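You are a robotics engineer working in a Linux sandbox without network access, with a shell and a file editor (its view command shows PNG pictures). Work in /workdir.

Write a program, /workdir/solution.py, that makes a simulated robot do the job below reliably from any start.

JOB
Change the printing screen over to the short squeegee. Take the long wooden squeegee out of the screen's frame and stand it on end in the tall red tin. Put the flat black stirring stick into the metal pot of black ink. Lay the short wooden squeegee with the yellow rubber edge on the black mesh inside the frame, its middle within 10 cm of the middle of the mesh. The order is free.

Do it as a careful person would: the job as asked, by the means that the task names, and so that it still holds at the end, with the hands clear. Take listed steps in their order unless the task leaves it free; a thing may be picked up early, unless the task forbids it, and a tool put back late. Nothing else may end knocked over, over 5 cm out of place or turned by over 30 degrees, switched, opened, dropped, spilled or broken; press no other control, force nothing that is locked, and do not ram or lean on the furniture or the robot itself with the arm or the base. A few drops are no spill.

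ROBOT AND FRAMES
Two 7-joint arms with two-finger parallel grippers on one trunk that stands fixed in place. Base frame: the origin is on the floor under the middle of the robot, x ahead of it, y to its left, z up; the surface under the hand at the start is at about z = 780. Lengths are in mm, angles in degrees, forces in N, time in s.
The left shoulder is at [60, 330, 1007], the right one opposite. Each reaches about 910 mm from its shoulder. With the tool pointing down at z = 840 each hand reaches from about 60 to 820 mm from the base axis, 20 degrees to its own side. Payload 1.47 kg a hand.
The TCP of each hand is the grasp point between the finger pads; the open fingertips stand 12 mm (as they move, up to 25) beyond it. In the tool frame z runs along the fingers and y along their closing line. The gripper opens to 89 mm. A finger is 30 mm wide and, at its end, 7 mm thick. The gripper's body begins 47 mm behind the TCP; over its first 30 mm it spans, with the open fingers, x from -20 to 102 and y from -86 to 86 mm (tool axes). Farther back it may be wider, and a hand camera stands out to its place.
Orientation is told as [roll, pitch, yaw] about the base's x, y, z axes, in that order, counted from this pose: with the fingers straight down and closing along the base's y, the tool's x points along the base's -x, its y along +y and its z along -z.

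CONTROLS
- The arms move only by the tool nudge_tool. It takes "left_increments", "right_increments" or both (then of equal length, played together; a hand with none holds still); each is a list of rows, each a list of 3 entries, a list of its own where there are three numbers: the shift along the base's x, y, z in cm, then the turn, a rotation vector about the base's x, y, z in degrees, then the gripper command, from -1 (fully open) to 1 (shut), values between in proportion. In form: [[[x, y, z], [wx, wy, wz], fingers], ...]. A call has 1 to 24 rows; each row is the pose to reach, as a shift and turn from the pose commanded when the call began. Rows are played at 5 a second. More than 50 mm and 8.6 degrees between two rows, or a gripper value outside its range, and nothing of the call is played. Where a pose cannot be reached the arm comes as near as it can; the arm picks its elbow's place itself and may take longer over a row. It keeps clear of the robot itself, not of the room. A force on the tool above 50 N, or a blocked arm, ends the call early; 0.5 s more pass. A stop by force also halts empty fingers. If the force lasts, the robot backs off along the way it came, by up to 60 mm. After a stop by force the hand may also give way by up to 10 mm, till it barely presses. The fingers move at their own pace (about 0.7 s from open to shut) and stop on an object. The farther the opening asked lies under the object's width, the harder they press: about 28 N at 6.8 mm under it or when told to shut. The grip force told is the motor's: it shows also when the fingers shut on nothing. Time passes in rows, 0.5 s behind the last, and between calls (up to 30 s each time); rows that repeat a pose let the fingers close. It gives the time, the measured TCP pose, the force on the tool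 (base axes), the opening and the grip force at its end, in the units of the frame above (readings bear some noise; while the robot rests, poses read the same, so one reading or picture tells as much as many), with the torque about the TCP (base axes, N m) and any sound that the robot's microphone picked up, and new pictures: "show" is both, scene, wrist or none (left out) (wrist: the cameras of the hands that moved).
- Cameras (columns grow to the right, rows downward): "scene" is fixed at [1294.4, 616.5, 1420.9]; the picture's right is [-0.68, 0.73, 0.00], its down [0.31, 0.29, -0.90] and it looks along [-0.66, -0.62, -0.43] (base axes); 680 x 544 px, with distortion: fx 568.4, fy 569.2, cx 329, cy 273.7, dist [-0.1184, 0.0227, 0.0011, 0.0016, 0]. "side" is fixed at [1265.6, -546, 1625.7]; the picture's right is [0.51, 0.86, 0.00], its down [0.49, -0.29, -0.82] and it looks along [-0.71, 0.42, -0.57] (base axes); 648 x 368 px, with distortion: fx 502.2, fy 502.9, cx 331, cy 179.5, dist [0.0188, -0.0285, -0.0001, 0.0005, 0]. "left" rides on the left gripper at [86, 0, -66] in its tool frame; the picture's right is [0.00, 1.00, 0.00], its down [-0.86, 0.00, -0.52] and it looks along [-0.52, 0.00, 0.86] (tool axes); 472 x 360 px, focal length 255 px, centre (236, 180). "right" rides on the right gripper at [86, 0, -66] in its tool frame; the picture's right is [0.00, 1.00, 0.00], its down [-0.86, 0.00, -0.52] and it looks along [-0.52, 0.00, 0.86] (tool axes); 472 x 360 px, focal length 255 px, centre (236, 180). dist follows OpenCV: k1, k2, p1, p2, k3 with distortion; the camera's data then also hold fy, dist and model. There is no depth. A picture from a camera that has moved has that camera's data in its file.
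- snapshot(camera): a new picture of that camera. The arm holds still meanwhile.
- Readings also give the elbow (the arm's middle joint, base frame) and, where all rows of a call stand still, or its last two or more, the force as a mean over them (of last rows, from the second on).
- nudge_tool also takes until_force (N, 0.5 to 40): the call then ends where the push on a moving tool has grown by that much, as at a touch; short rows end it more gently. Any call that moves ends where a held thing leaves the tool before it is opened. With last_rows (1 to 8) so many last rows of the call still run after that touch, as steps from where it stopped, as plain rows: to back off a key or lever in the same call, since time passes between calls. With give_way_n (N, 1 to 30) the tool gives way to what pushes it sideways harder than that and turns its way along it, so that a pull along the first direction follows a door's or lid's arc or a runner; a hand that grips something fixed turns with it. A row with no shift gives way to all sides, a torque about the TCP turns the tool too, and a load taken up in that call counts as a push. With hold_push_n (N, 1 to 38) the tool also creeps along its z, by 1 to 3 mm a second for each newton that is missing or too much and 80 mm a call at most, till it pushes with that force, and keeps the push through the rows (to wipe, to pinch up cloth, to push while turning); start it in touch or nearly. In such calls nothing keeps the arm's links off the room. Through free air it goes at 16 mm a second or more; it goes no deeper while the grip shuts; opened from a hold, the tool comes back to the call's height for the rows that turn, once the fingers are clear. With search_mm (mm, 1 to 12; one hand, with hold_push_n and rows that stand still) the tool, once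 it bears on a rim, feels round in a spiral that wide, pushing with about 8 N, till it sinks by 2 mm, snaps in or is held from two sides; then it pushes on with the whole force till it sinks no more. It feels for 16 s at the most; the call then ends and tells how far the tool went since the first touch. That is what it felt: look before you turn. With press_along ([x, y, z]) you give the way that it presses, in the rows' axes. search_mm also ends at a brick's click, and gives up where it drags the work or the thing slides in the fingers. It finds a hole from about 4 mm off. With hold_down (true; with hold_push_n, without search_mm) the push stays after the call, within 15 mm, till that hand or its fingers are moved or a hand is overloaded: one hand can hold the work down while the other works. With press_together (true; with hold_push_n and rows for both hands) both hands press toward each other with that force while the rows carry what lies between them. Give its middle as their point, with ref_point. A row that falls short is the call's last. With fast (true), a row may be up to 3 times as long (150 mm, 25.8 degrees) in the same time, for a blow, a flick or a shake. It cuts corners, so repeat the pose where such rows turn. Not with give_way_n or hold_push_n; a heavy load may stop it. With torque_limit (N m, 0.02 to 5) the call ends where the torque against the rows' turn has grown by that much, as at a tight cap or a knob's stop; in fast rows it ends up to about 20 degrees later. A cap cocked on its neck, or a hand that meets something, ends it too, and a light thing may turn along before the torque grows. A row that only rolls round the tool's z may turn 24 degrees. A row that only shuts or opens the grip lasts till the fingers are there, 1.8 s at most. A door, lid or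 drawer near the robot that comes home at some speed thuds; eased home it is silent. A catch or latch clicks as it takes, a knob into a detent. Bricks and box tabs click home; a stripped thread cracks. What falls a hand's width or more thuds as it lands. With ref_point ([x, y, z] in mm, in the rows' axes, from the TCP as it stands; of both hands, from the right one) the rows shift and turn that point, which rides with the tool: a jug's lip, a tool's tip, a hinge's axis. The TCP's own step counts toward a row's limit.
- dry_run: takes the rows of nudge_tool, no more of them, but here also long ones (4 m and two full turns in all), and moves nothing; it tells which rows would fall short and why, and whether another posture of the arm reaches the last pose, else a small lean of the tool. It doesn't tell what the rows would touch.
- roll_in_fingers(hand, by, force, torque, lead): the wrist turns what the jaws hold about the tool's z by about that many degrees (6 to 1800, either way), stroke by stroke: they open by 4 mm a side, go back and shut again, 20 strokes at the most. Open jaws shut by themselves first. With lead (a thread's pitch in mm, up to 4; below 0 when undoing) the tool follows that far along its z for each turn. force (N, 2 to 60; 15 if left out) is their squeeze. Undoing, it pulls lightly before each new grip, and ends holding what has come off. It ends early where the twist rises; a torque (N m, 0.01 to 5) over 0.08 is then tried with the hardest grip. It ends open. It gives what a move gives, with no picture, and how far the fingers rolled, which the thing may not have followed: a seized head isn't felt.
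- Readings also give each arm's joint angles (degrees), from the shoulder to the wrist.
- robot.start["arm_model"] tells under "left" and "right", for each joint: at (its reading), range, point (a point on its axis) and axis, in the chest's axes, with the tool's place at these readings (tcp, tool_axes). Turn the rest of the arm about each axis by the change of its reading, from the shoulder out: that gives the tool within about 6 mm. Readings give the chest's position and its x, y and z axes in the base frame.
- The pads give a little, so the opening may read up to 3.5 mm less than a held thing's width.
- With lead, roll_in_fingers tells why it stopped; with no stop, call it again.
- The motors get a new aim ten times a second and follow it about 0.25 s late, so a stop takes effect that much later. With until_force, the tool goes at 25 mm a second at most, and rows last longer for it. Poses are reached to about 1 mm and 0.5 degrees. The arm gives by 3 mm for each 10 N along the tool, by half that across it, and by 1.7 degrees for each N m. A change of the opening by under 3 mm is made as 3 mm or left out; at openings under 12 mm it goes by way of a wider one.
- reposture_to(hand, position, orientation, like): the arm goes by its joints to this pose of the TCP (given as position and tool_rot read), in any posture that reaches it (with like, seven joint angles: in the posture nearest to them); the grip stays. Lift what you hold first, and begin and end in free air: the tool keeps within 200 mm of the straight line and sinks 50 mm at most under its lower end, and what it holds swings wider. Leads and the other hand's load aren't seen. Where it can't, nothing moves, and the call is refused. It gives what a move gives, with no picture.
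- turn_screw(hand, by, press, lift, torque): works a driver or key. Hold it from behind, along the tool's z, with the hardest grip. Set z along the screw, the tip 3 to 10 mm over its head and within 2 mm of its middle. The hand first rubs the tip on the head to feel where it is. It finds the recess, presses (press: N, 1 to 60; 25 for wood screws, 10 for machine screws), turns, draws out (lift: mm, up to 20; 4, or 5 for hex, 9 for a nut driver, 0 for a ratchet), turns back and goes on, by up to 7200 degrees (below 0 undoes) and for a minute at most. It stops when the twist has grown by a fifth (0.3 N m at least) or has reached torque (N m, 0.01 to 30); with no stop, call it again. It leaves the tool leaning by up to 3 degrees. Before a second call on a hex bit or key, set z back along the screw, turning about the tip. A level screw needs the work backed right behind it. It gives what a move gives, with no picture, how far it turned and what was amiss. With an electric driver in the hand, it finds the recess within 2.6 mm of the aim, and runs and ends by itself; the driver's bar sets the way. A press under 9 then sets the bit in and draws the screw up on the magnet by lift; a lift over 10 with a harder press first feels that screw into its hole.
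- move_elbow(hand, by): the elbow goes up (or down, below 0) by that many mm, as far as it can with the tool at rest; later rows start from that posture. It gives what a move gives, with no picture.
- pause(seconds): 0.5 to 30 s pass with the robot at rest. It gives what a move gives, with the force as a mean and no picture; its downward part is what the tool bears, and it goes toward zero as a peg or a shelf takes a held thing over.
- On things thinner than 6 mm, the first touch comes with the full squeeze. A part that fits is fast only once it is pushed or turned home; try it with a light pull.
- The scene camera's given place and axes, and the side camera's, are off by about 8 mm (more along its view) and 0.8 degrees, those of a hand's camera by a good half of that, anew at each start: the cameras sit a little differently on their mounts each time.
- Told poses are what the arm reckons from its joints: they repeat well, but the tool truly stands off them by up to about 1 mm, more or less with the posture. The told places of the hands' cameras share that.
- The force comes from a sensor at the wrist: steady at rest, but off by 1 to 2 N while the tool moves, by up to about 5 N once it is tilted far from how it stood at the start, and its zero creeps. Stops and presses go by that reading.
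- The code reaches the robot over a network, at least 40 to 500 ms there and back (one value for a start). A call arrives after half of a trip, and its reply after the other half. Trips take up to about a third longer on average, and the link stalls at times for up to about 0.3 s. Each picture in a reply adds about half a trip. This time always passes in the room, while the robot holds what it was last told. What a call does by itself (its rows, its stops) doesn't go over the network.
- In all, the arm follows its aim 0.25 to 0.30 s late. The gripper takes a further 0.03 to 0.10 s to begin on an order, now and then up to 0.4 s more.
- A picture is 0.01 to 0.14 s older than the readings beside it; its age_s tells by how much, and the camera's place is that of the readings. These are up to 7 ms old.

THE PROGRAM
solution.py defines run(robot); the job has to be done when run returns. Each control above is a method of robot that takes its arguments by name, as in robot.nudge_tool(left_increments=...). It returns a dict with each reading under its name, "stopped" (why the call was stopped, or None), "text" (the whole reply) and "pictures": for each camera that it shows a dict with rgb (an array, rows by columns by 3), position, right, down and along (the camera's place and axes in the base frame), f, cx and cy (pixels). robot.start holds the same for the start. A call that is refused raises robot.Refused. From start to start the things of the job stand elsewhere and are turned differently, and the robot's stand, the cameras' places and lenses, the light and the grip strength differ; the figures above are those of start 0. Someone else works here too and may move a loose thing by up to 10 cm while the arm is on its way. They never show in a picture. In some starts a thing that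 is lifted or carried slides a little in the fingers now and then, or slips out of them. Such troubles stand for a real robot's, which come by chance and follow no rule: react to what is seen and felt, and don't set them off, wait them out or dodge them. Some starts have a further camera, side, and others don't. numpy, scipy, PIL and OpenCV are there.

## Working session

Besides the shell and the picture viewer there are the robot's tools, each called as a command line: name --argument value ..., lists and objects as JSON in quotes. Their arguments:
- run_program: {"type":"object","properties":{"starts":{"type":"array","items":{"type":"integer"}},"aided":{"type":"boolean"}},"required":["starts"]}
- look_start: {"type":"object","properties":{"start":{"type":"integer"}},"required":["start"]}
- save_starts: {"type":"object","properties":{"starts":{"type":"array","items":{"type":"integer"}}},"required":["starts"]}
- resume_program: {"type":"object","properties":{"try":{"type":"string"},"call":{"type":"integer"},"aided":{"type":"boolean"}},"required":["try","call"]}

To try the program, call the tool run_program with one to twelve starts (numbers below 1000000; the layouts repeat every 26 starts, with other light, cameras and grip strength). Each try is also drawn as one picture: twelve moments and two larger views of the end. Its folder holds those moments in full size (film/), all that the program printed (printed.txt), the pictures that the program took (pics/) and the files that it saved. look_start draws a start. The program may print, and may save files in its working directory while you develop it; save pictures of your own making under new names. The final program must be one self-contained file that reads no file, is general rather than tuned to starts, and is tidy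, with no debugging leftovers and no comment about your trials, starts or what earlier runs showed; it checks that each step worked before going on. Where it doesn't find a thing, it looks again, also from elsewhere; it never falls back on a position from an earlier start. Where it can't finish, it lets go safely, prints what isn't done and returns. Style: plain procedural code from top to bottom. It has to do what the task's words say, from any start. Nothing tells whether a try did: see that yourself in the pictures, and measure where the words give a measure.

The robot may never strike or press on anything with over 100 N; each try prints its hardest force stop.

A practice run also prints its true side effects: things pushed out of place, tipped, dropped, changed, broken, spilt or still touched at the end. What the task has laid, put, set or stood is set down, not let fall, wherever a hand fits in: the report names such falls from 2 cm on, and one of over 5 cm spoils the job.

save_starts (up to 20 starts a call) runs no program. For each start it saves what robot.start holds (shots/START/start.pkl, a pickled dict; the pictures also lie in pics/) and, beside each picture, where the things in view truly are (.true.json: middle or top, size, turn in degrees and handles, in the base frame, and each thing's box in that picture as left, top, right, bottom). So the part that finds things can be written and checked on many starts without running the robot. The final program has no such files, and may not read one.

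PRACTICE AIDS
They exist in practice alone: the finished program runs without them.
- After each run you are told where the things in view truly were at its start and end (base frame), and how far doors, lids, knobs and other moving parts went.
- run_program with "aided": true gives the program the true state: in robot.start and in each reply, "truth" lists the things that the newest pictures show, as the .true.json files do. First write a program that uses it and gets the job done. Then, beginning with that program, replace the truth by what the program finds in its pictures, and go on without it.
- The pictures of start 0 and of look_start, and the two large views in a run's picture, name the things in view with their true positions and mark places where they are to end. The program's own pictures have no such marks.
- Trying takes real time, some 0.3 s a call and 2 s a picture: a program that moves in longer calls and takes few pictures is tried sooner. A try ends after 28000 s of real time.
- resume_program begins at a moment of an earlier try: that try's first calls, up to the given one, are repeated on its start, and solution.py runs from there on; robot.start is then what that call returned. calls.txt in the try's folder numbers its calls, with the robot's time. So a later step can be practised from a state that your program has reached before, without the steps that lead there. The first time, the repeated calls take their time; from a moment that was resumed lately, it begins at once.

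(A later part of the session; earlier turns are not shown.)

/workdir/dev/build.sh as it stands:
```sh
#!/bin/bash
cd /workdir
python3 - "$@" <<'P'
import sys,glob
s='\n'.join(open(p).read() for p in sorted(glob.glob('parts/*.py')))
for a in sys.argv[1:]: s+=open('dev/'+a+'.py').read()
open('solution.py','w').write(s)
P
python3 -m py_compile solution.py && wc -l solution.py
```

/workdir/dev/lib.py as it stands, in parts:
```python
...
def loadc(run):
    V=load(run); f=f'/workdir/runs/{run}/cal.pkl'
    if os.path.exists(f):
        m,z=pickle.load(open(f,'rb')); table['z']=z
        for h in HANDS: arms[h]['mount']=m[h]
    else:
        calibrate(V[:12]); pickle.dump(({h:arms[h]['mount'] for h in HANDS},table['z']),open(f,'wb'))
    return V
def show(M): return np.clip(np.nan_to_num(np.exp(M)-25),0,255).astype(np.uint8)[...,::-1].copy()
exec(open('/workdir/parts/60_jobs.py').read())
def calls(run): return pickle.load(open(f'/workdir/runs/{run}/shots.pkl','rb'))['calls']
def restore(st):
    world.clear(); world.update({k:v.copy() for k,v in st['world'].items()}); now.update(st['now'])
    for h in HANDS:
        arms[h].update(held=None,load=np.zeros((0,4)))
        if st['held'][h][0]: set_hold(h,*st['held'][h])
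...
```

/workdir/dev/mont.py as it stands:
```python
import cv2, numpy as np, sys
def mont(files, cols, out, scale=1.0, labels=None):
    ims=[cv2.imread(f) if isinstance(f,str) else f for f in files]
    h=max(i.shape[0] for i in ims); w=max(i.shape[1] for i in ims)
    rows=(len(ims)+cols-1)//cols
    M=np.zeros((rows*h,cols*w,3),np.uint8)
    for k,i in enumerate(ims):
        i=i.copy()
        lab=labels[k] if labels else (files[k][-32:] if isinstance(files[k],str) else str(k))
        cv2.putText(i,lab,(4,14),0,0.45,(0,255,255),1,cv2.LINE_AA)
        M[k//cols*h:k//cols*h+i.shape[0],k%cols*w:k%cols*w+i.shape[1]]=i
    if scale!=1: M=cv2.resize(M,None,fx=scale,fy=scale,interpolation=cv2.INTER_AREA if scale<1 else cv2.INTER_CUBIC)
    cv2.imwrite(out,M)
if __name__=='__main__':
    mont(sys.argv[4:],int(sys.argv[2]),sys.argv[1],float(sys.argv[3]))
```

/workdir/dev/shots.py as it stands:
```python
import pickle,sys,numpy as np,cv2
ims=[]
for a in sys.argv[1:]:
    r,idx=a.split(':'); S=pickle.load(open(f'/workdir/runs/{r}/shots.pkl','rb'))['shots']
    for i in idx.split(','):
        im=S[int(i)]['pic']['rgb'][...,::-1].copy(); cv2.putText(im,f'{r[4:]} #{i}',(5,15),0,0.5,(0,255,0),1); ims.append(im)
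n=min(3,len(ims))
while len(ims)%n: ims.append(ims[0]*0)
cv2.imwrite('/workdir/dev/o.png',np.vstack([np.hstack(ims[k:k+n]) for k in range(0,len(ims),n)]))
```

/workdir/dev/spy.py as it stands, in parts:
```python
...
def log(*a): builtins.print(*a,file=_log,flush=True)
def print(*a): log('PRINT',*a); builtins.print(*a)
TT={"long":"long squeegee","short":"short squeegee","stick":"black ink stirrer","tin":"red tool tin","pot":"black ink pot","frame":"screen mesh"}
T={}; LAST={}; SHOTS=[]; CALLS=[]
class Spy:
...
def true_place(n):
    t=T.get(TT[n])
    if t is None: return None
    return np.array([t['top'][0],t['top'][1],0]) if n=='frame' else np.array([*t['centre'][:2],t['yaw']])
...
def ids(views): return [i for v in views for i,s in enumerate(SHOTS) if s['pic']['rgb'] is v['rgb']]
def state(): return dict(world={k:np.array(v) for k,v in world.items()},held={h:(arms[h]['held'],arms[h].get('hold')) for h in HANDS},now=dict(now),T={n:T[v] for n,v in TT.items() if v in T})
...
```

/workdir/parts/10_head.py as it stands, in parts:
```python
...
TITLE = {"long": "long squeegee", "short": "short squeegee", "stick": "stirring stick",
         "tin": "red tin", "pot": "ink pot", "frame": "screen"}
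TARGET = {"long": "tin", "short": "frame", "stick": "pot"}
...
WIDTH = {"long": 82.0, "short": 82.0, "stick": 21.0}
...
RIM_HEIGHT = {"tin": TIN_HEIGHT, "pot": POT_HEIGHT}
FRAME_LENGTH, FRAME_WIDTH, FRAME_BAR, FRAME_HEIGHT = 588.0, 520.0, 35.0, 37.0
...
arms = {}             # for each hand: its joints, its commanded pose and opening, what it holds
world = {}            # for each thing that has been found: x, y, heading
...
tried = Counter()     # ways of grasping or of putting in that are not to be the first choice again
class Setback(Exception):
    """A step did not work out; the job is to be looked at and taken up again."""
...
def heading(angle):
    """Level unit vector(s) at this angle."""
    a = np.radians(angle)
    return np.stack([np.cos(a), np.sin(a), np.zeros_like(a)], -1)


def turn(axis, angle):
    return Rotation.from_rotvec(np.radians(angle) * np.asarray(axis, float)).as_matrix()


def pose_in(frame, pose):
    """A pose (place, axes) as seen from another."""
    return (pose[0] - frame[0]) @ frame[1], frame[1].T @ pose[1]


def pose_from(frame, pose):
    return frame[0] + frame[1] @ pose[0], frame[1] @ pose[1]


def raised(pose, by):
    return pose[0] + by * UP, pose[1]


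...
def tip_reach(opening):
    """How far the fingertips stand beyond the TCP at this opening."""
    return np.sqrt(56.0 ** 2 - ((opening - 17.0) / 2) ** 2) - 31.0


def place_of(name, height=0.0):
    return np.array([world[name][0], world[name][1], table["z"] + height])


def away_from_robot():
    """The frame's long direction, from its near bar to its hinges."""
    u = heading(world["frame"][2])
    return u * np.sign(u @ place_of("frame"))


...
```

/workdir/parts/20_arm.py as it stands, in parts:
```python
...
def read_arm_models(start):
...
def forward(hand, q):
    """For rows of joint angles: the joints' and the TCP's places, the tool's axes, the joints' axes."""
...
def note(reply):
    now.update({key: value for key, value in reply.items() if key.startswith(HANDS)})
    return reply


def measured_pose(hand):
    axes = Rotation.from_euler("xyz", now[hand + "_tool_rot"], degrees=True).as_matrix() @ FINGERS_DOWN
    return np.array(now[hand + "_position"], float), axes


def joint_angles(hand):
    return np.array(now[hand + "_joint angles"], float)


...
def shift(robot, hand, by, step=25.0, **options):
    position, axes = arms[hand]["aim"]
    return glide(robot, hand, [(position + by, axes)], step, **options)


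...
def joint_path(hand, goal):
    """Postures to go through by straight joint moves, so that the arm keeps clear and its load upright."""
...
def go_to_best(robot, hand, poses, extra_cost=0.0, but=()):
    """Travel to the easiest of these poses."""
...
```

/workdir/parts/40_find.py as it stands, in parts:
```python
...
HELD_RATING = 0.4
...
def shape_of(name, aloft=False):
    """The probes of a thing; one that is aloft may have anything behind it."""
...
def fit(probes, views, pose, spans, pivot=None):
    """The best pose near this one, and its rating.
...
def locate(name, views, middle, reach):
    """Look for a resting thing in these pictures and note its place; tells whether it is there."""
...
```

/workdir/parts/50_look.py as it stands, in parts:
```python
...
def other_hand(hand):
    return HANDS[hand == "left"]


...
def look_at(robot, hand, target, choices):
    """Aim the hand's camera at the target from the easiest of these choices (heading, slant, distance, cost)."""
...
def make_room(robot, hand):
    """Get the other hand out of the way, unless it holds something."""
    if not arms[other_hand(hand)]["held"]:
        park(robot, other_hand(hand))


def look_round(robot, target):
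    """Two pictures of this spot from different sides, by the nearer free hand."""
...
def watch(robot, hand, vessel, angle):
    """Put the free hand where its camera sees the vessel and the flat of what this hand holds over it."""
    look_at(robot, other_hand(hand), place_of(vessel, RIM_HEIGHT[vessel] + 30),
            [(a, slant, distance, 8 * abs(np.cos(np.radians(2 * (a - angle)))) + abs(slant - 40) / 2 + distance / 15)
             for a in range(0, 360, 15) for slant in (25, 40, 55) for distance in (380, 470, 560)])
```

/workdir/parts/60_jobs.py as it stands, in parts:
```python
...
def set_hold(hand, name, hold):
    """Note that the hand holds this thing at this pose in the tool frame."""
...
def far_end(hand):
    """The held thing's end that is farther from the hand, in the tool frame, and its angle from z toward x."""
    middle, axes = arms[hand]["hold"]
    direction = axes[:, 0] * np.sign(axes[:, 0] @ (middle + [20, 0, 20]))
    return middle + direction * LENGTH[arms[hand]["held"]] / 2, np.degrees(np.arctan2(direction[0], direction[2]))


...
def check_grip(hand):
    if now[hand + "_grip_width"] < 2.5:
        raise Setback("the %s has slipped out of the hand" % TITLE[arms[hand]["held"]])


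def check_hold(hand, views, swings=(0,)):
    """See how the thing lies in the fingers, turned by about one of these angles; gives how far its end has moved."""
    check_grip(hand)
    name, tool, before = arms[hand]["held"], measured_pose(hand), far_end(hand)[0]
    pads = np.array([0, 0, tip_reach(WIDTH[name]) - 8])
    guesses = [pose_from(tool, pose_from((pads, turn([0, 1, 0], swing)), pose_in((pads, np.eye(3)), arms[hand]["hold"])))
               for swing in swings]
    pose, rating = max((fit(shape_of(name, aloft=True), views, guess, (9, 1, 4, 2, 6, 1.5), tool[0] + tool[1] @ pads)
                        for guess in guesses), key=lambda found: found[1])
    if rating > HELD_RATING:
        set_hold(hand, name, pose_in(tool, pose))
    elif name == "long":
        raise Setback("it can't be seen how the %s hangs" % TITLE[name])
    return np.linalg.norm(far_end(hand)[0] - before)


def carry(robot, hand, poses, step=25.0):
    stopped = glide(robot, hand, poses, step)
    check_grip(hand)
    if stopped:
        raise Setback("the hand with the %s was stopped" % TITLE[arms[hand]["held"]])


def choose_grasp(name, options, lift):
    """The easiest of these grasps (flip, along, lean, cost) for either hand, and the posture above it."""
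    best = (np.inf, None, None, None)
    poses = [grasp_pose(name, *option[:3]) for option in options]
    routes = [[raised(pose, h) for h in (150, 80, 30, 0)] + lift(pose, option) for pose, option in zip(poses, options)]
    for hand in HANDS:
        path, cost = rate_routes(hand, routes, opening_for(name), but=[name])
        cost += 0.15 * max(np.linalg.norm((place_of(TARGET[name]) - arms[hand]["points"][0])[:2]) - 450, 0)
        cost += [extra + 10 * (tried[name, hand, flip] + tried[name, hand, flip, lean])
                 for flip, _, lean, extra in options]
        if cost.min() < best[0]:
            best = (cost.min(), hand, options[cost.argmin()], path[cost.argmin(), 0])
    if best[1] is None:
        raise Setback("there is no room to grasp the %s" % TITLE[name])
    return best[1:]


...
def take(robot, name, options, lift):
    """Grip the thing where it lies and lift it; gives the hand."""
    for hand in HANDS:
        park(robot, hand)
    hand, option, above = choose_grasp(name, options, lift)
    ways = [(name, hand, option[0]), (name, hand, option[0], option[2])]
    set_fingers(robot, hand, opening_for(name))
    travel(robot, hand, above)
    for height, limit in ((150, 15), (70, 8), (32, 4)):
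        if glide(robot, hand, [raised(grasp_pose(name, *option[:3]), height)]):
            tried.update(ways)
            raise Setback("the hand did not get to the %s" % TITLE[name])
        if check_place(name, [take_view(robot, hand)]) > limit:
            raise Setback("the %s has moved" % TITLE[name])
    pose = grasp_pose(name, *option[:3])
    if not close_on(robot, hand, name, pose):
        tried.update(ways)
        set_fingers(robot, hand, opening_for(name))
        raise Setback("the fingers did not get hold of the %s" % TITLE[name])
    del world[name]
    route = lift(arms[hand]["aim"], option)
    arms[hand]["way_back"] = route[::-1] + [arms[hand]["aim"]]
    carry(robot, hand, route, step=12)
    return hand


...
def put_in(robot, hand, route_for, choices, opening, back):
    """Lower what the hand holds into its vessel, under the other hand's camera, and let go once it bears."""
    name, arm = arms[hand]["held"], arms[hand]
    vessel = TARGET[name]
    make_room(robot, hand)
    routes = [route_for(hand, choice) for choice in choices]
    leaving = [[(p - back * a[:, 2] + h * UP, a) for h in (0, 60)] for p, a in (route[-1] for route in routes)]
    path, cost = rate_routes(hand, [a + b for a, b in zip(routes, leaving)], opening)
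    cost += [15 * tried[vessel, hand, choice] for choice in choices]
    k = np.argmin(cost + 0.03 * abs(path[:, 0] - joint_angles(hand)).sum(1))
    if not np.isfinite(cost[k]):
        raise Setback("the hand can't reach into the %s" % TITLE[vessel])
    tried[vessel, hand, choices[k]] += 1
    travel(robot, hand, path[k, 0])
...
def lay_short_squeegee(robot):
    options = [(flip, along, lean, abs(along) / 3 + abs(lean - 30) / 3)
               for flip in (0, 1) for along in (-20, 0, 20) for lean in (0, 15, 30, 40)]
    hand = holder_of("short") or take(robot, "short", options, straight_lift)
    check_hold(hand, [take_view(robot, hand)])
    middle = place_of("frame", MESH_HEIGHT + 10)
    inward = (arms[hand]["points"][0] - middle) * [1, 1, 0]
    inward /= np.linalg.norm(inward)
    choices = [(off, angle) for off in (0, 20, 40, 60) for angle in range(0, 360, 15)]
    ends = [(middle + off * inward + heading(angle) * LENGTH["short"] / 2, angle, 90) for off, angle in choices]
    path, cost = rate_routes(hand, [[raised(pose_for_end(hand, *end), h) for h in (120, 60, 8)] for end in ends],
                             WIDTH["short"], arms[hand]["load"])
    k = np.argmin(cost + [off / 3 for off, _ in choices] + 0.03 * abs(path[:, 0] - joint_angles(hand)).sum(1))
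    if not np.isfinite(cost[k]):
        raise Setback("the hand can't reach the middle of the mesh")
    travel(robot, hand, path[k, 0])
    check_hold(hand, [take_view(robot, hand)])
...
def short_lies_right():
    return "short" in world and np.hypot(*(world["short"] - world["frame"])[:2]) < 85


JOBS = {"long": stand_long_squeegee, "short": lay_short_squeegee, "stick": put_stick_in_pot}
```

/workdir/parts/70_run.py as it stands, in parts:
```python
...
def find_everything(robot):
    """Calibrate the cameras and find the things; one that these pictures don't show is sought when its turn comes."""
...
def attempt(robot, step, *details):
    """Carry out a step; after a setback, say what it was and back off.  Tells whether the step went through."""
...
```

View /workdir/dev/o.png

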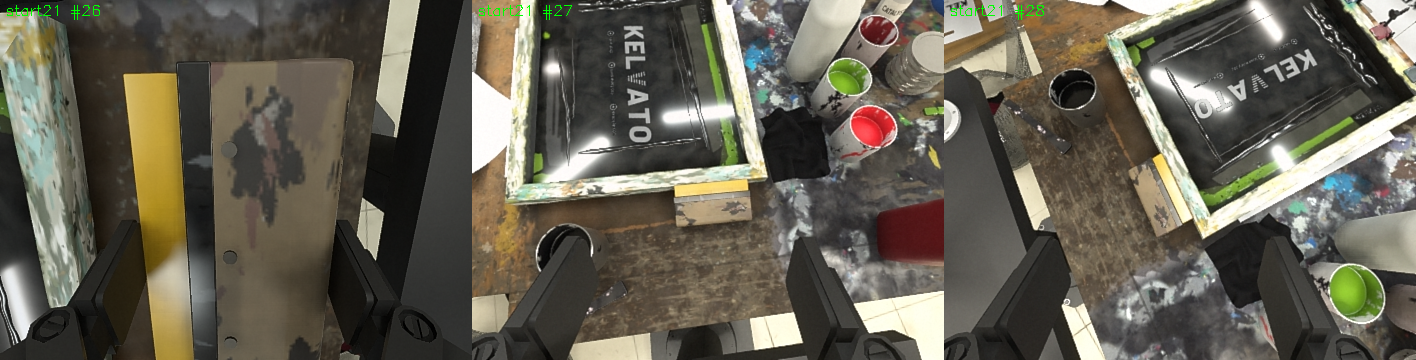

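```bash
cd /workdir && python3 dev/shots.py 013_start13:30,33,34,42,43,45; grep -n -E "HOLD short|PRINT|GRASP short|\|short" runs/013_start22/log.txt | cut -c1-200; for r in runs/013_*; do grep -h "HOLD stick" $r/log.txt | awk -v r=$r '{print substr(r,10), $0}' | cut -c1-140; done
```

```text
93:GRASP short right [  1.  -20.   15.   11.7]
109:90 146.3 nudge r [ 422.7 -168.   919.6] [  0.1  14.9 -90.6] q [ 17 -14   0 141  19  49 -84] Fz -1.2 w 82.8   |short [ 423. -145.  910.] y-90.0 t84 [893.0, 926.0] inhand [19.8  0.  15.2]
111:HOLD short [24] [20.4 -1.1 13.8] end [93.  -1.8 32.6] bend 75.4 err [ 0.9 -1.2 -2.4] 0.87
112:PRINT Setback: the hand can't reach the middle of the mesh.
114:93 148.8 nudge r [ 422.6 -168.   929.4] [  0.1  14.9 -90.6] q [ 17 -15   0 140  18  51 -83] Fz -0.8 w 82.8   |short [ 423. -145.  919.] y-90.0 t84 [903.0, 936.0] inhand [19.6  0.1 16. ]
116:HOLD short [25] [20.4 -1.2 15.7] end [92.8 -1.8 35.1] bend 75.0 err [ 0.8 -1.3 -0.3] 0.86
117:PRINT Setback: the hand can't reach the middle of the mesh.
119:96 151.3 nudge r [ 422.3 -167.7  932. ] [  0.1  14.9 -90.6] q [ 17 -15   0 140  18  51 -83] Fz -1.1 w 82.8   |short [ 423. -145.  922.] y-90.0 t84 [905.0, 938.0] inhand [19.4  0.4 15.5]
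121:HOLD short [26] [20.9 -1.1 16. ] end [93.3 -1.4 35.5] bend 74.9 err [ 1.5 -1.5  0.5] 0.85
122:PRINT Setback: the hand can't reach the middle of the mesh.
126:101 156.3 repos r [ 423.2 -167.9  939.3] [  0.1  14.9 -90.6] q [ 17 -15   0 140  18  52 -83] Fz -1.0 w 82.8   |short [ 423. -145.  929.] y-90.0 t84 [913.0, 946.0] inhand [19.5 -0.5 15.8] SHIFT
127:102 161.8 nudge r [ 422.6 -167.7  827.9] [  0.1  14.8 -90.6] q [ 19  -2   1 147  26  33 -92] Fz -0.9 w 82.8   |short [ 423. -144.  818.] y-90.0 t84 [802.0, 835.0] inhand [20.4  0.1 15.6]
128:103 164.1 nudge r [ 422.9 -167.6  799.5] [  0.2  14.9 -90.6] q [ 19   3   1 147  31  28 -96] Fz 0.4 w 82.8 STOP stopped in row 7 (right hand): touch  |short [ 423. -144.  790.] y-90.0 t84 [774.0, 
189:GRASP short left [ 0.  0. 30.  0.]
206:167 266.0 nudge l [ 422.4 -136.3  921.7] [ 0.  29.9 89.5] q [ 45  14   3 116  36  33 -71] Fz -0.6 w 82.8   |short [ 423. -144.  911.] y-90.0 t85 [895.0, 926.0] inhand [ 1.3 -0.7 13.1]
208:HOLD short [41] [-0.  -0.5 17.1] end [66.1 -0.3 52.5] bend 61.9 err [-0.8  0.2  3.2] 0.81
209:169 267.7 repos l [ 624.2 -107.1  937.9] [  1.9  27.7 118.8] q [ 33  34   2  84  20  40 -40] Fz -0.9 w 82.8   |short [ 628. -114.  926.] y-62.0 t83 [907.0, 946.0] inhand [ 1.4 -0.5 14.2]
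210:170 269.1 repos l [795.7  18.8 932.6] [  0.1  27.9 150.2] q [ 22  54   1  53   4  46 -10] Fz -1.5 w 82.8   |short [803.  16. 921.] y-30.0 t85 [903.0, 939.0] inhand [ 1.4 -1.2 13.9]
212:HOLD short [42] [ 1.4 -0.6 14.8] end [67.2 -0.5 50.9] bend 61.3 err [0.  0.6 0.9] 0.89
213:172 270.7 nudge l [795.7  18.3 841. ] [ -0.2  28.6 149.9] q [ 22  58   1  60   5  33 -11] Fz -0.6 w 82.8   |short [803.  15. 830.] y-30.0 t85 [812.0, 847.0] inhand [ 1.7 -0.8 13.5]
214:173 273.5 nudge l [795.7  18.7 807.9] [ -0.1  28.9 150.1] q [ 21  61   2  61   5  30 -12] Fz 0.7 w 82.8 STOP stopped in row 11 (left hand): touch  |short [803.  15. 797.] y-30.0 t85 [781.0, 812.0]
225:PRINT All three things are in their places.
start11 HOLD stick [30] [48.5 -0.1 58. ] end [139.3  -2.1 100. ] bend 65.2 err [-6.8  0.1  9. ] 0.77
start11 HOLD stick [31, 32] [55.3  0.4 50. ] end [148.6  -0.1  86. ] bend 68.9 err [-0.4  0.6  1.1] 0.72 0.81 0.83
start11 HOLD stick [33, 34] [54.6  0.4 51.3] end [147.5   0.   88.5] bend 68.2 err [-1.2  1.   2.5] 0.72 0.80 0.79
start13 HOLD stick [30] [58.7  0.5 67.7] end [141.6   0.5 123.6] bend 56.0 err [10.6  1.5  8.1] 0.68
start13 HOLD stick [31, 32] [51.6 -1.1 58.7] end [137.1  -1.4 110.6] bend 58.7 err [ 2.4 -0.4 -1. ] 0.74 0.76 0.78
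start13 HOLD stick [33, 34] [46.8 -0.7 67.4] end [125.2  -1.4 129.4] bend 51.7 err [-2.6  0.   7.5] 0.74 0.70 0.65
start13 HOLD stick [35, 36] [42.8 -1.  55.5] end [126.1  -1.2 110.9] bend 56.4 err [-6.  -0.9 -4.3] 0.76 0.75 0.75
start13 HOLD stick [37, 38] [46.5 -0.7 68.9] end [122.8  -1.3 133.5] bend 49.8 err [-2.4 -0.   9. ] 0.74 0.71 0.68
start13 HOLD stick [41] [46.2 -0.1 54. ] end [127.9   0.2 111.6] bend 54.8 err [-2.1  0.4 -5.3] 0.69
start13 HOLD stick [42, 43] [47.4 -0.6 69.5] end [121.6  -1.  136.5] bend 47.9 err [-1.2 -0.   9.7] 0.78 0.75 0.76
start13 HOLD stick [44, 45] [45.5 -0.7 70.9] end [119.3  -1.2 138.5] bend 47.5 err [-3.2 -0.4 11.5] 0.73 0.73 0.71
start14 HOLD stick [32] [45.7 -0.4 58.3] end [133.   -0.7 107.2] bend 60.7 err [-1.   0.1  0.8] 0.74
start14 HOLD stick [33, 34] [48.7  0.6 58.8] end [134.8   1.5 109.7] bend 59.4 err [2.8 0.5 0.9] 0.95 0.95 0.93
start15 HOLD stick [32] [56.4 -1.7 48.2] end [148.6  -4.1  87. ] bend 67.2 err [  7.1  -1.6 -11.6] 0.72
start15 HOLD stick [33, 34] [50.5  0.5 65.4] end [135.1   0.6 118.8] bend 57.7 err [-1.   0.4  1.3] 0.86 0.86 0.74
start15 HOLD stick [35, 36] [51.3  0.7 65.4] end [135.3   0.3 119.8] bend 57.1 err [-0.1 -0.   0.9] 0.83 0.82 0.82
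start16 HOLD stick [32] [47.   0.1 60.8] end [133.5   1.4 111.1] bend 59.8 err [-1.5 -0.   1.7] 0.73
start16 HOLD stick [33, 34] [49.4  0.7 60.6] end [134.3   2.6 113.4] bend 58.1 err [ 0.7 -0.4  1.1] 0.67 0.70 0.62
start17 HOLD stick [30] [60.5  0.3 34.3] end [159.9   0.8  45.4] bend 83.6 err [-0.4  0.7 11.3] 0.71
start17 HOLD stick [31, 32] [58.4  0.3 30.5] end [158.3  -0.1  34.9] bend 87.5 err [-2.7  0.7  6.8] 0.81 0.84 0.84
start17 HOLD stick [33, 34] [57.3  0.2 31. ] end [157.2  -0.3  35.2] bend 87.6 err [-5.3  0.8  8.1] 0.78 0.85 0.85
start18 HOLD stick [34] [51.  -0.8 55.2] end [139.7   0.5 101.4] bend 62.5 err [ 1.8 -0.9 -4. ] 0.68
start18 HOLD stick [35, 36] [42.7 -0.2 71.5] end [120.5   0.8 134.3] bend 51.1 err [-6.6  0.2  8.4] 0.75 0.66 0.71
start18 HOLD stick [37, 38] [46.9 -0.3 63.9] end [130.9  -0.3 118.2] bend 57.1 err [-1.2  0.2  1.2] 0.63 0.66 0.66
start18 HOLD stick [39, 40] [44.2 -0.8 69.5] end [124.   -0.8 129.8] bend 52.9 err [-5.2 -1.   6.3] 0.71 0.70 0.71
start18 HOLD stick [41, 42] [42.5 -0.2 71.1] end [120.7   0.7 133.4] bend 51.4 err [-6.  -0.5  8.7] 0.71 0.69 0.65
start19 HOLD stick [32] [65.1  0.  32.2] end [164.3  -0.9  44.5] bend 82.9 err [5.3 0.1 8.2] 0.78
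start19 HOLD stick [33, 34] [63.4 -0.1 22.8] end [163.4  -0.7  23.5] bend 89.6 err [ 3.7  0.5 -1.2] 0.80 0.83 0.82
start19 HOLD stick [35, 36] [58.4 -0.4 26.4] end [158.4  -0.9  28.3] bend 88.9 err [-1.1  0.   3.7] 0.80 0.80 0.87
start20 HOLD stick [32] [51.1  0.3 29.5] end [151.1  -0.7  30.1] bend 89.7 err [-9.3  0.5  5.6] 0.81
start20 HOLD stick [33, 34] [60.9 -0.3 26.3] end [160.9  -1.   29.7] bend 88.0 err [0.8 0.1 2.2] 0.83 0.84 0.85
start20 HOLD stick [35, 36] [59.5  0.  26.2] end [159.4  -1.2  28.5] bend 88.7 err [-0.6  0.9  2.7] 0.86 0.84 0.86
start21 HOLD stick [51] [55.8 -2.4 30.9] end [155.6  -3.7  36.7] bend 86.7 err [-3.2 -2.1  8. ] 0.84
start21 HOLD stick [52, 53] [54.5 -1.8 30.6] end [154.2  -1.8  38.6] bend 85.4 err [-7.1 -2.2  3.8] 0.89 0.88 0.89
start22 HOLD stick [30] [39.3  0.6 53.5] end [121.7  -1.1 110.1] bend 55.5 err [4.1 1.7 1.8] 0.78
start22 HOLD stick [31, 32] [39.3  0.1 51.5] end [124.3  -2.6 104.2] bend 58.2 err [ 4.   0.7 -0.6] 0.80 0.76 0.78
start23 HOLD stick [32] [31.3  1.3 80. ] end [ 97.    2.4 155.4] bend 41.1 err [-8.4  1.  10.6] 0.68
start23 HOLD stick [33, 34] [40.1  0.8 68.9] end [117.7   3.4 131.9] bend 50.9 err [-0.5  0.2 -0.2] 0.66 0.82 0.79
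start23 HOLD stick [35, 36] [40.1 -0.1 69.6] end [118.2   2.  132. ] bend 51.4 err [-0.7  0.1  0.4] 0.81 0.81 0.82
```

View /workdir/dev/o.png

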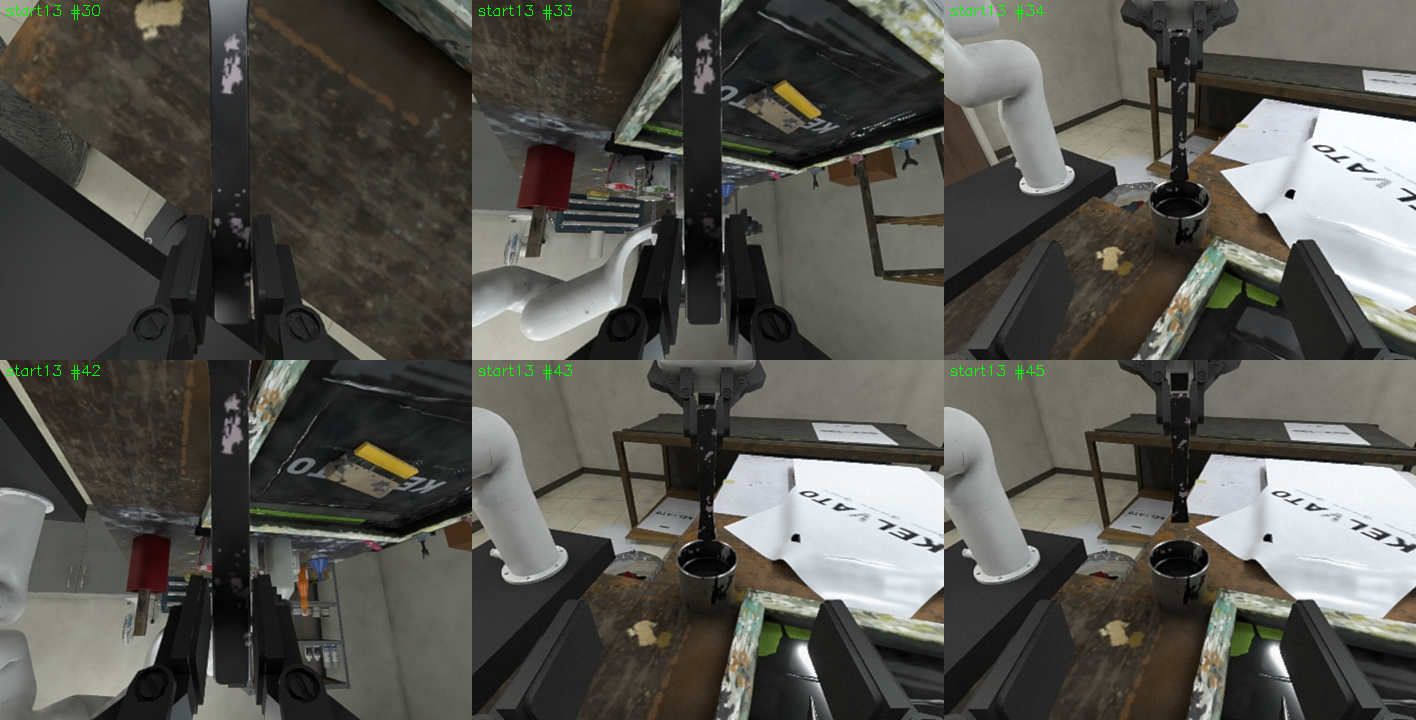

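```bash
cd /workdir && cat > dev/t_hold.py <<'E'
exec(open('/workdir/dev/lib.py').read())
import collections
# rating at the pose known from the grasp against the best rating
for r in sorted(os.path.basename(p) for g in sys.argv[2].split(',') for p in glob.glob('/workdir/runs/'+g)):
    V=loadc(r); mine=None
    for kind,who,idx,arg,st in calls(r):
        if kind!='hold': continue
        name=st['held'][who][0]
        if name!=sys.argv[1]: continue
        restore(st); vs=[V[i] for i in idx]; t=st['T'][name]
        if mine is None or (len(idx)==1 and name=='stick'): mine=arms[who]['hold']
        set_hold(who,name,mine); tool=measured_pose(who); tr=(np.array(t['centre'])-tool[0])@tool[1]
        pads=tool[0]+tool[1]@np.array([0,0,tip_reach(WIDTH[name])-8])
        p0,r0=fit(shape_of(name,True),vs,pose_from(tool,mine),(1.5,1,1,2,0.7,1.5),pads)
        p1,r1=fit(shape_of(name,True),vs,pose_from(tool,mine),(9,1,4,2,6,1.5),pads)
        print(r[4:],idx,'prior err %.1f'%np.linalg.norm(mine[0]-tr),'tight %.1f %.2f'%(np.linalg.norm(pose_in(tool,p0)[0]-tr),r0),'wide %.1f %.2f'%(np.linalg.norm(pose_in(tool,p1)[0]-tr),r1),'gain %.2f'%(r1-r0))
E
python3 dev/t_hold.py stick '013_*'
```

```text
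start11 [30] prior err 0.7 tight 2.7 0.74 wide 11.3 0.77 gain 0.03
start11 [31, 32] prior err 0.7 tight 1.2 0.82 wide 1.1 0.83 gain 0.01
start11 [33, 34] prior err 0.9 tight 2.5 0.83 wide 2.6 0.80 gain -0.02
start13 [30] prior err 1.5 tight 2.3 0.68 wide 13.4 0.68 gain -0.00
start13 [31, 32] prior err 0.7 tight 1.0 0.77 wide 1.5 0.73 gain -0.04
start13 [33, 34] prior err 0.8 tight 1.3 0.68 wide 9.8 0.65 gain -0.03
start13 [35, 36] prior err 0.4 tight 1.9 0.73 wide 7.5 0.73 gain 0.01
start13 [37, 38] prior err 0.9 tight 0.9 0.73 wide 2.0 0.71 gain -0.02
start13 [41] prior err 9.8 tight 9.1 0.70 wide 5.7 0.69 gain -0.01
start13 [42, 43] prior err 9.5 tight 9.1 0.77 wide 7.7 0.75 gain -0.01
start13 [44, 45] prior err 9.7 tight 9.7 0.69 wide 5.2 0.72 gain 0.02
start14 [32] prior err 3.4 tight 3.9 0.76 wide 1.3 0.74 gain -0.01
start14 [33, 34] prior err 3.8 tight 3.3 0.93 wide 3.0 0.95 gain 0.02
start15 [32] prior err 0.2 tight 2.5 0.80 wide 13.6 0.72 gain -0.08
start15 [33, 34] prior err 5.0 tight 4.2 0.78 wide 2.7 0.85 gain 0.07
start15 [35, 36] prior err 5.3 tight 1.4 0.82 wide 1.4 0.82 gain -0.00
start16 [32] prior err 0.9 tight 2.7 0.72 wide 2.3 0.73 gain 0.01
start16 [33, 34] prior err 1.2 tight 2.5 0.72 wide 1.2 0.69 gain -0.03
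start17 [30] prior err 1.0 tight 4.3 0.70 wide 11.4 0.71 gain 0.01
start17 [31, 32] prior err 1.3 tight 1.6 0.73 wide 6.5 0.84 gain 0.11
start17 [33, 34] prior err 2.7 tight 5.1 0.78 wide 9.3 0.86 gain 0.08
start18 [34] prior err 0.5 tight 3.0 0.66 wide 4.5 0.68 gain 0.01
start18 [35, 36] prior err 3.4 tight 1.6 0.73 wide 5.2 0.72 gain -0.00
start18 [37, 38] prior err 3.2 tight 1.2 0.66 wide 2.6 0.66 gain -0.00
start18 [39, 40] prior err 3.5 tight 2.5 0.64 wide 7.4 0.68 gain 0.05
start18 [41, 42] prior err 2.7 tight 1.2 0.63 wide 1.4 0.66 gain 0.03
start19 [32] prior err 1.1 tight 3.5 0.80 wide 9.8 0.78 gain -0.02
start19 [33, 34] prior err 1.3 tight 1.1 0.72 wide 3.9 0.87 gain 0.15
start19 [35, 36] prior err 0.8 tight 1.9 0.85 wide 3.3 0.88 gain 0.02
start20 [32] prior err 1.0 tight 2.6 0.74 wide 10.8 0.81 gain 0.07
start20 [33, 34] prior err 1.2 tight 3.4 0.86 wide 3.3 0.87 gain 0.01
start20 [35, 36] prior err 1.1 tight 2.1 0.86 wide 4.5 0.86 gain 0.00
start21 [51] prior err 1.1 tight 3.4 0.81 wide 8.8 0.84 gain 0.03
start21 [52, 53] prior err 4.2 tight 4.0 0.74 wide 6.7 0.86 gain 0.12
start22 [30] prior err 1.5 tight 2.3 0.81 wide 4.8 0.78 gain -0.03
start22 [31, 32] prior err 1.1 tight 1.0 0.77 wide 0.6 0.78 gain 0.00
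start23 [32] prior err 1.4 tight 1.9 0.71 wide 13.6 0.68 gain -0.02
start23 [33, 34] prior err 0.8 tight 1.0 0.82 wide 1.0 0.83 gain 0.01
start23 [35, 36] prior err 0.4 tight 1.8 0.84 wide 1.0 0.85 gain 0.01
```

```bash
cd /workdir && python3 - <<'E'
def sub(p,a,b,n=1):
    s=open(p).read(); assert s.count(a)>=1,(p,a); open(p,'w').write(s.replace(a,b))
s=open('parts/60_jobs.py').read()
i,j=s.index('def check_hold'),s.index('def carry')
s=s[:i]+'''def check_hold(hand, views, swings=(0,)):
    """See how the thing lies in the fingers, turned by about one of these angles; gives how far its end has moved."""
    check_grip(hand)
    name, hold, tool, before = arms[hand]["held"], arms[hand]["hold"], measured_pose(hand), far_end(hand)[0]
    probes, pads = shape_of(name, aloft=True), np.array([0, 0, tip_reach(WIDTH[name]) - 8])
    pivot = tool[0] + tool[1] @ pads
    guesses = [pose_from(tool, pose_from((pads, turn([0, 1, 0], swing)), (hold[0] - pads, hold[1]))) for swing in swings]
    pose, rating = max((fit(probes, views, guess, (9, 1, 4, 2, 6, 1.5), pivot) for guess in guesses),
                       key=lambda found: found[1])
    if name == "stick":
        # Its thin outline tells little of a small swing, so the pictures have to speak clearly for one.
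        if rating < fit(probes, views, pose_from(tool, hold), (1.5, 1, 1, 2, 0.7, 1.5), pivot)[1] + 0.06:
            return 0.0
    if rating > HELD_RATING:
        set_hold(hand, name, pose_in(tool, pose))
    elif name == "long":
        raise Setback("it can't be seen how the %s hangs" % TITLE[name])
    return np.linalg.norm(far_end(hand)[0] - before)


'''+s[j:]
open('parts/60_jobs.py','w').write(s)
sub('parts/50_look.py','''    """Put the free hand where its camera sees the vessel and the flat of what this hand holds over it."""
    look_at(robot, other_hand(hand), place_of(vessel, RIM_HEIGHT[vessel] + 30),
            [(a, slant, distance, 8 * abs(np.cos(np.radians(2 * (a - angle)))) + abs(slant - 40) / 2 + distance / 15)
             for a in range(0, 360, 15) for slant in (25, 40, 55) for distance in (380, 470, 560)])''','''    """Put the free hand where its camera sees the vessel, and what this hand holds over it from half aside."""
    choices = []
    for a, slant, distance in product(range(0, 360, 15), (25, 40, 55), (380, 470, 560)):
        face_on, edge_on = heading(a - angle)[:2] ** 4
        choices.append((a, slant, distance, 35 * face_on + 12 * edge_on + abs(slant - 40) / 2 + distance / 15))
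    look_at(robot, other_hand(hand), place_of(vessel, RIM_HEIGHT[vessel] + 30), choices)''')
sub('parts/60_jobs.py','''        cost += 0.15 * max(np.linalg.norm((place_of(TARGET[name]) - arms[hand]["points"][0])[:2]) - 450, 0)
        cost += [extra + 10 * (tried[name, hand, flip] + tried[name, hand, flip, lean])
                 for flip, _, lean, extra in options]
''','''        to_target = np.linalg.norm((place_of(TARGET[name]) - arms[hand]["points"][0])[:2])
        for k, (flip, along, lean, extra) in enumerate(options):
            stretch = max(to_target + along - 250 * np.sin(np.radians(lean)) - 745, 0) if name == "short" else 0
            cost[k] += extra + stretch + 0.15 * max(to_target - 450, 0)
            cost[k] += 10 * (tried[name, hand, flip] + tried[name, hand, flip, lean])
''')
sub('parts/60_jobs.py','''    arms[hand]["way_back"] = route[::-1] + [arms[hand]["aim"]]''','''    arms[hand].update(ways=ways, way_back=route[::-1] + [arms[hand]["aim"]])''')
sub('parts/60_jobs.py','for off in (0, 20, 40, 60) for','for off in (0, 20, 40, 55, 70) for')
sub('parts/60_jobs.py','[:2]) < 85','[:2]) < 88')
sub('parts/70_run.py','''    make_room(robot, hand)
    go_to_best(robot, hand, [raised(way_back[0], 20)])''','''    tried.update(arms[hand]["ways"])
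    make_room(robot, hand)
    go_to_best(robot, hand, [raised(way_back[0], 20)])''')
E
cat > dev/drop.py <<'E'

# dev: let go of each thing once on purpose, somewhere along its way
import zlib
RNG=np.random.default_rng(zlib.crc32(b'x')); DROPPED=set(); DROP_ONLY=None
def _let_go(robot,hand):
    name=arms[hand]['held']; DROPPED.add(name)
    robot.nudge_tool(**{hand+'_increments':[[[0,0,0],[0,0,0],-1.0]]*3})
    note(robot.nudge_tool(**{hand+'_increments':[[[0,0,0],[0,0,0],1.0]]*4}))
    log('DROPPED',name,T.get(TT[name]))
    raise Setback('dropped on purpose')
_travel=travel
def travel(robot,hand,goal):
    name=arms[hand]['held']
    if name and name not in DROPPED and name in DROP:
        rng=np.random.default_rng(int(abs(joint_angles(hand)).sum()*100)+SEED)
        if name=='stick':
            p,R=arms[hand]['aim']; c=p+R@arms[hand]['hold'][0]; u=away_from_robot()
            d=(place_of('frame')@u-FRAME_LENGTH/2-c@u)+rng.uniform(-70,110)
            shift(robot,hand,d*u+[0,-max(c[1]-world['pot'][1]+130,0),0]); _let_go(robot,hand)
        start=joint_angles(hand); corner=joint_path(hand,goal)[0]
        q=start+np.linspace(0,1,60)[:,None]*(corner-start); P=forward(hand,q)[0][:,7]
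        d=np.linalg.norm((P-P[0])[:,:2],axis=1); want=rng.uniform(*{'short':(70,270),'long':(0,260)}[name])
        _travel(robot,hand,q[np.argmin(abs(d-want))]); _let_go(robot,hand)
    _travel(robot,hand,goal)
DROP=('long','short','stick'); SEED=0
E
cat > dev/droponly.py <<'E'

# dev: after each drop only look, then go on with the next thing
def run(robot):
    robot=Spy(robot)
    try:
        note(robot.start); read_arm_models(robot.start); find_everything(robot)
        for name in ('stick','short','long'):
            attempt(robot,JOBS[name])
            if name in world:
                views=look_round(robot,place_of(name,20)); before=world[name]
                CALLS.append(('askew',name,ids(views),(before[:2],(280,280)),state()))
                locate(name,views,before[:2],(280,280)); log('LANDED',name,T.get(TT[name]))
                if TT[name] in T: world[name]=true_place(name)
    finally: pickle.dump(dict(shots=SHOTS,start=robot.start,calls=CALLS),open('shots.pkl','wb'))
E
dev/build.sh spy drop droponly
```

```text
1355 solution.py
```

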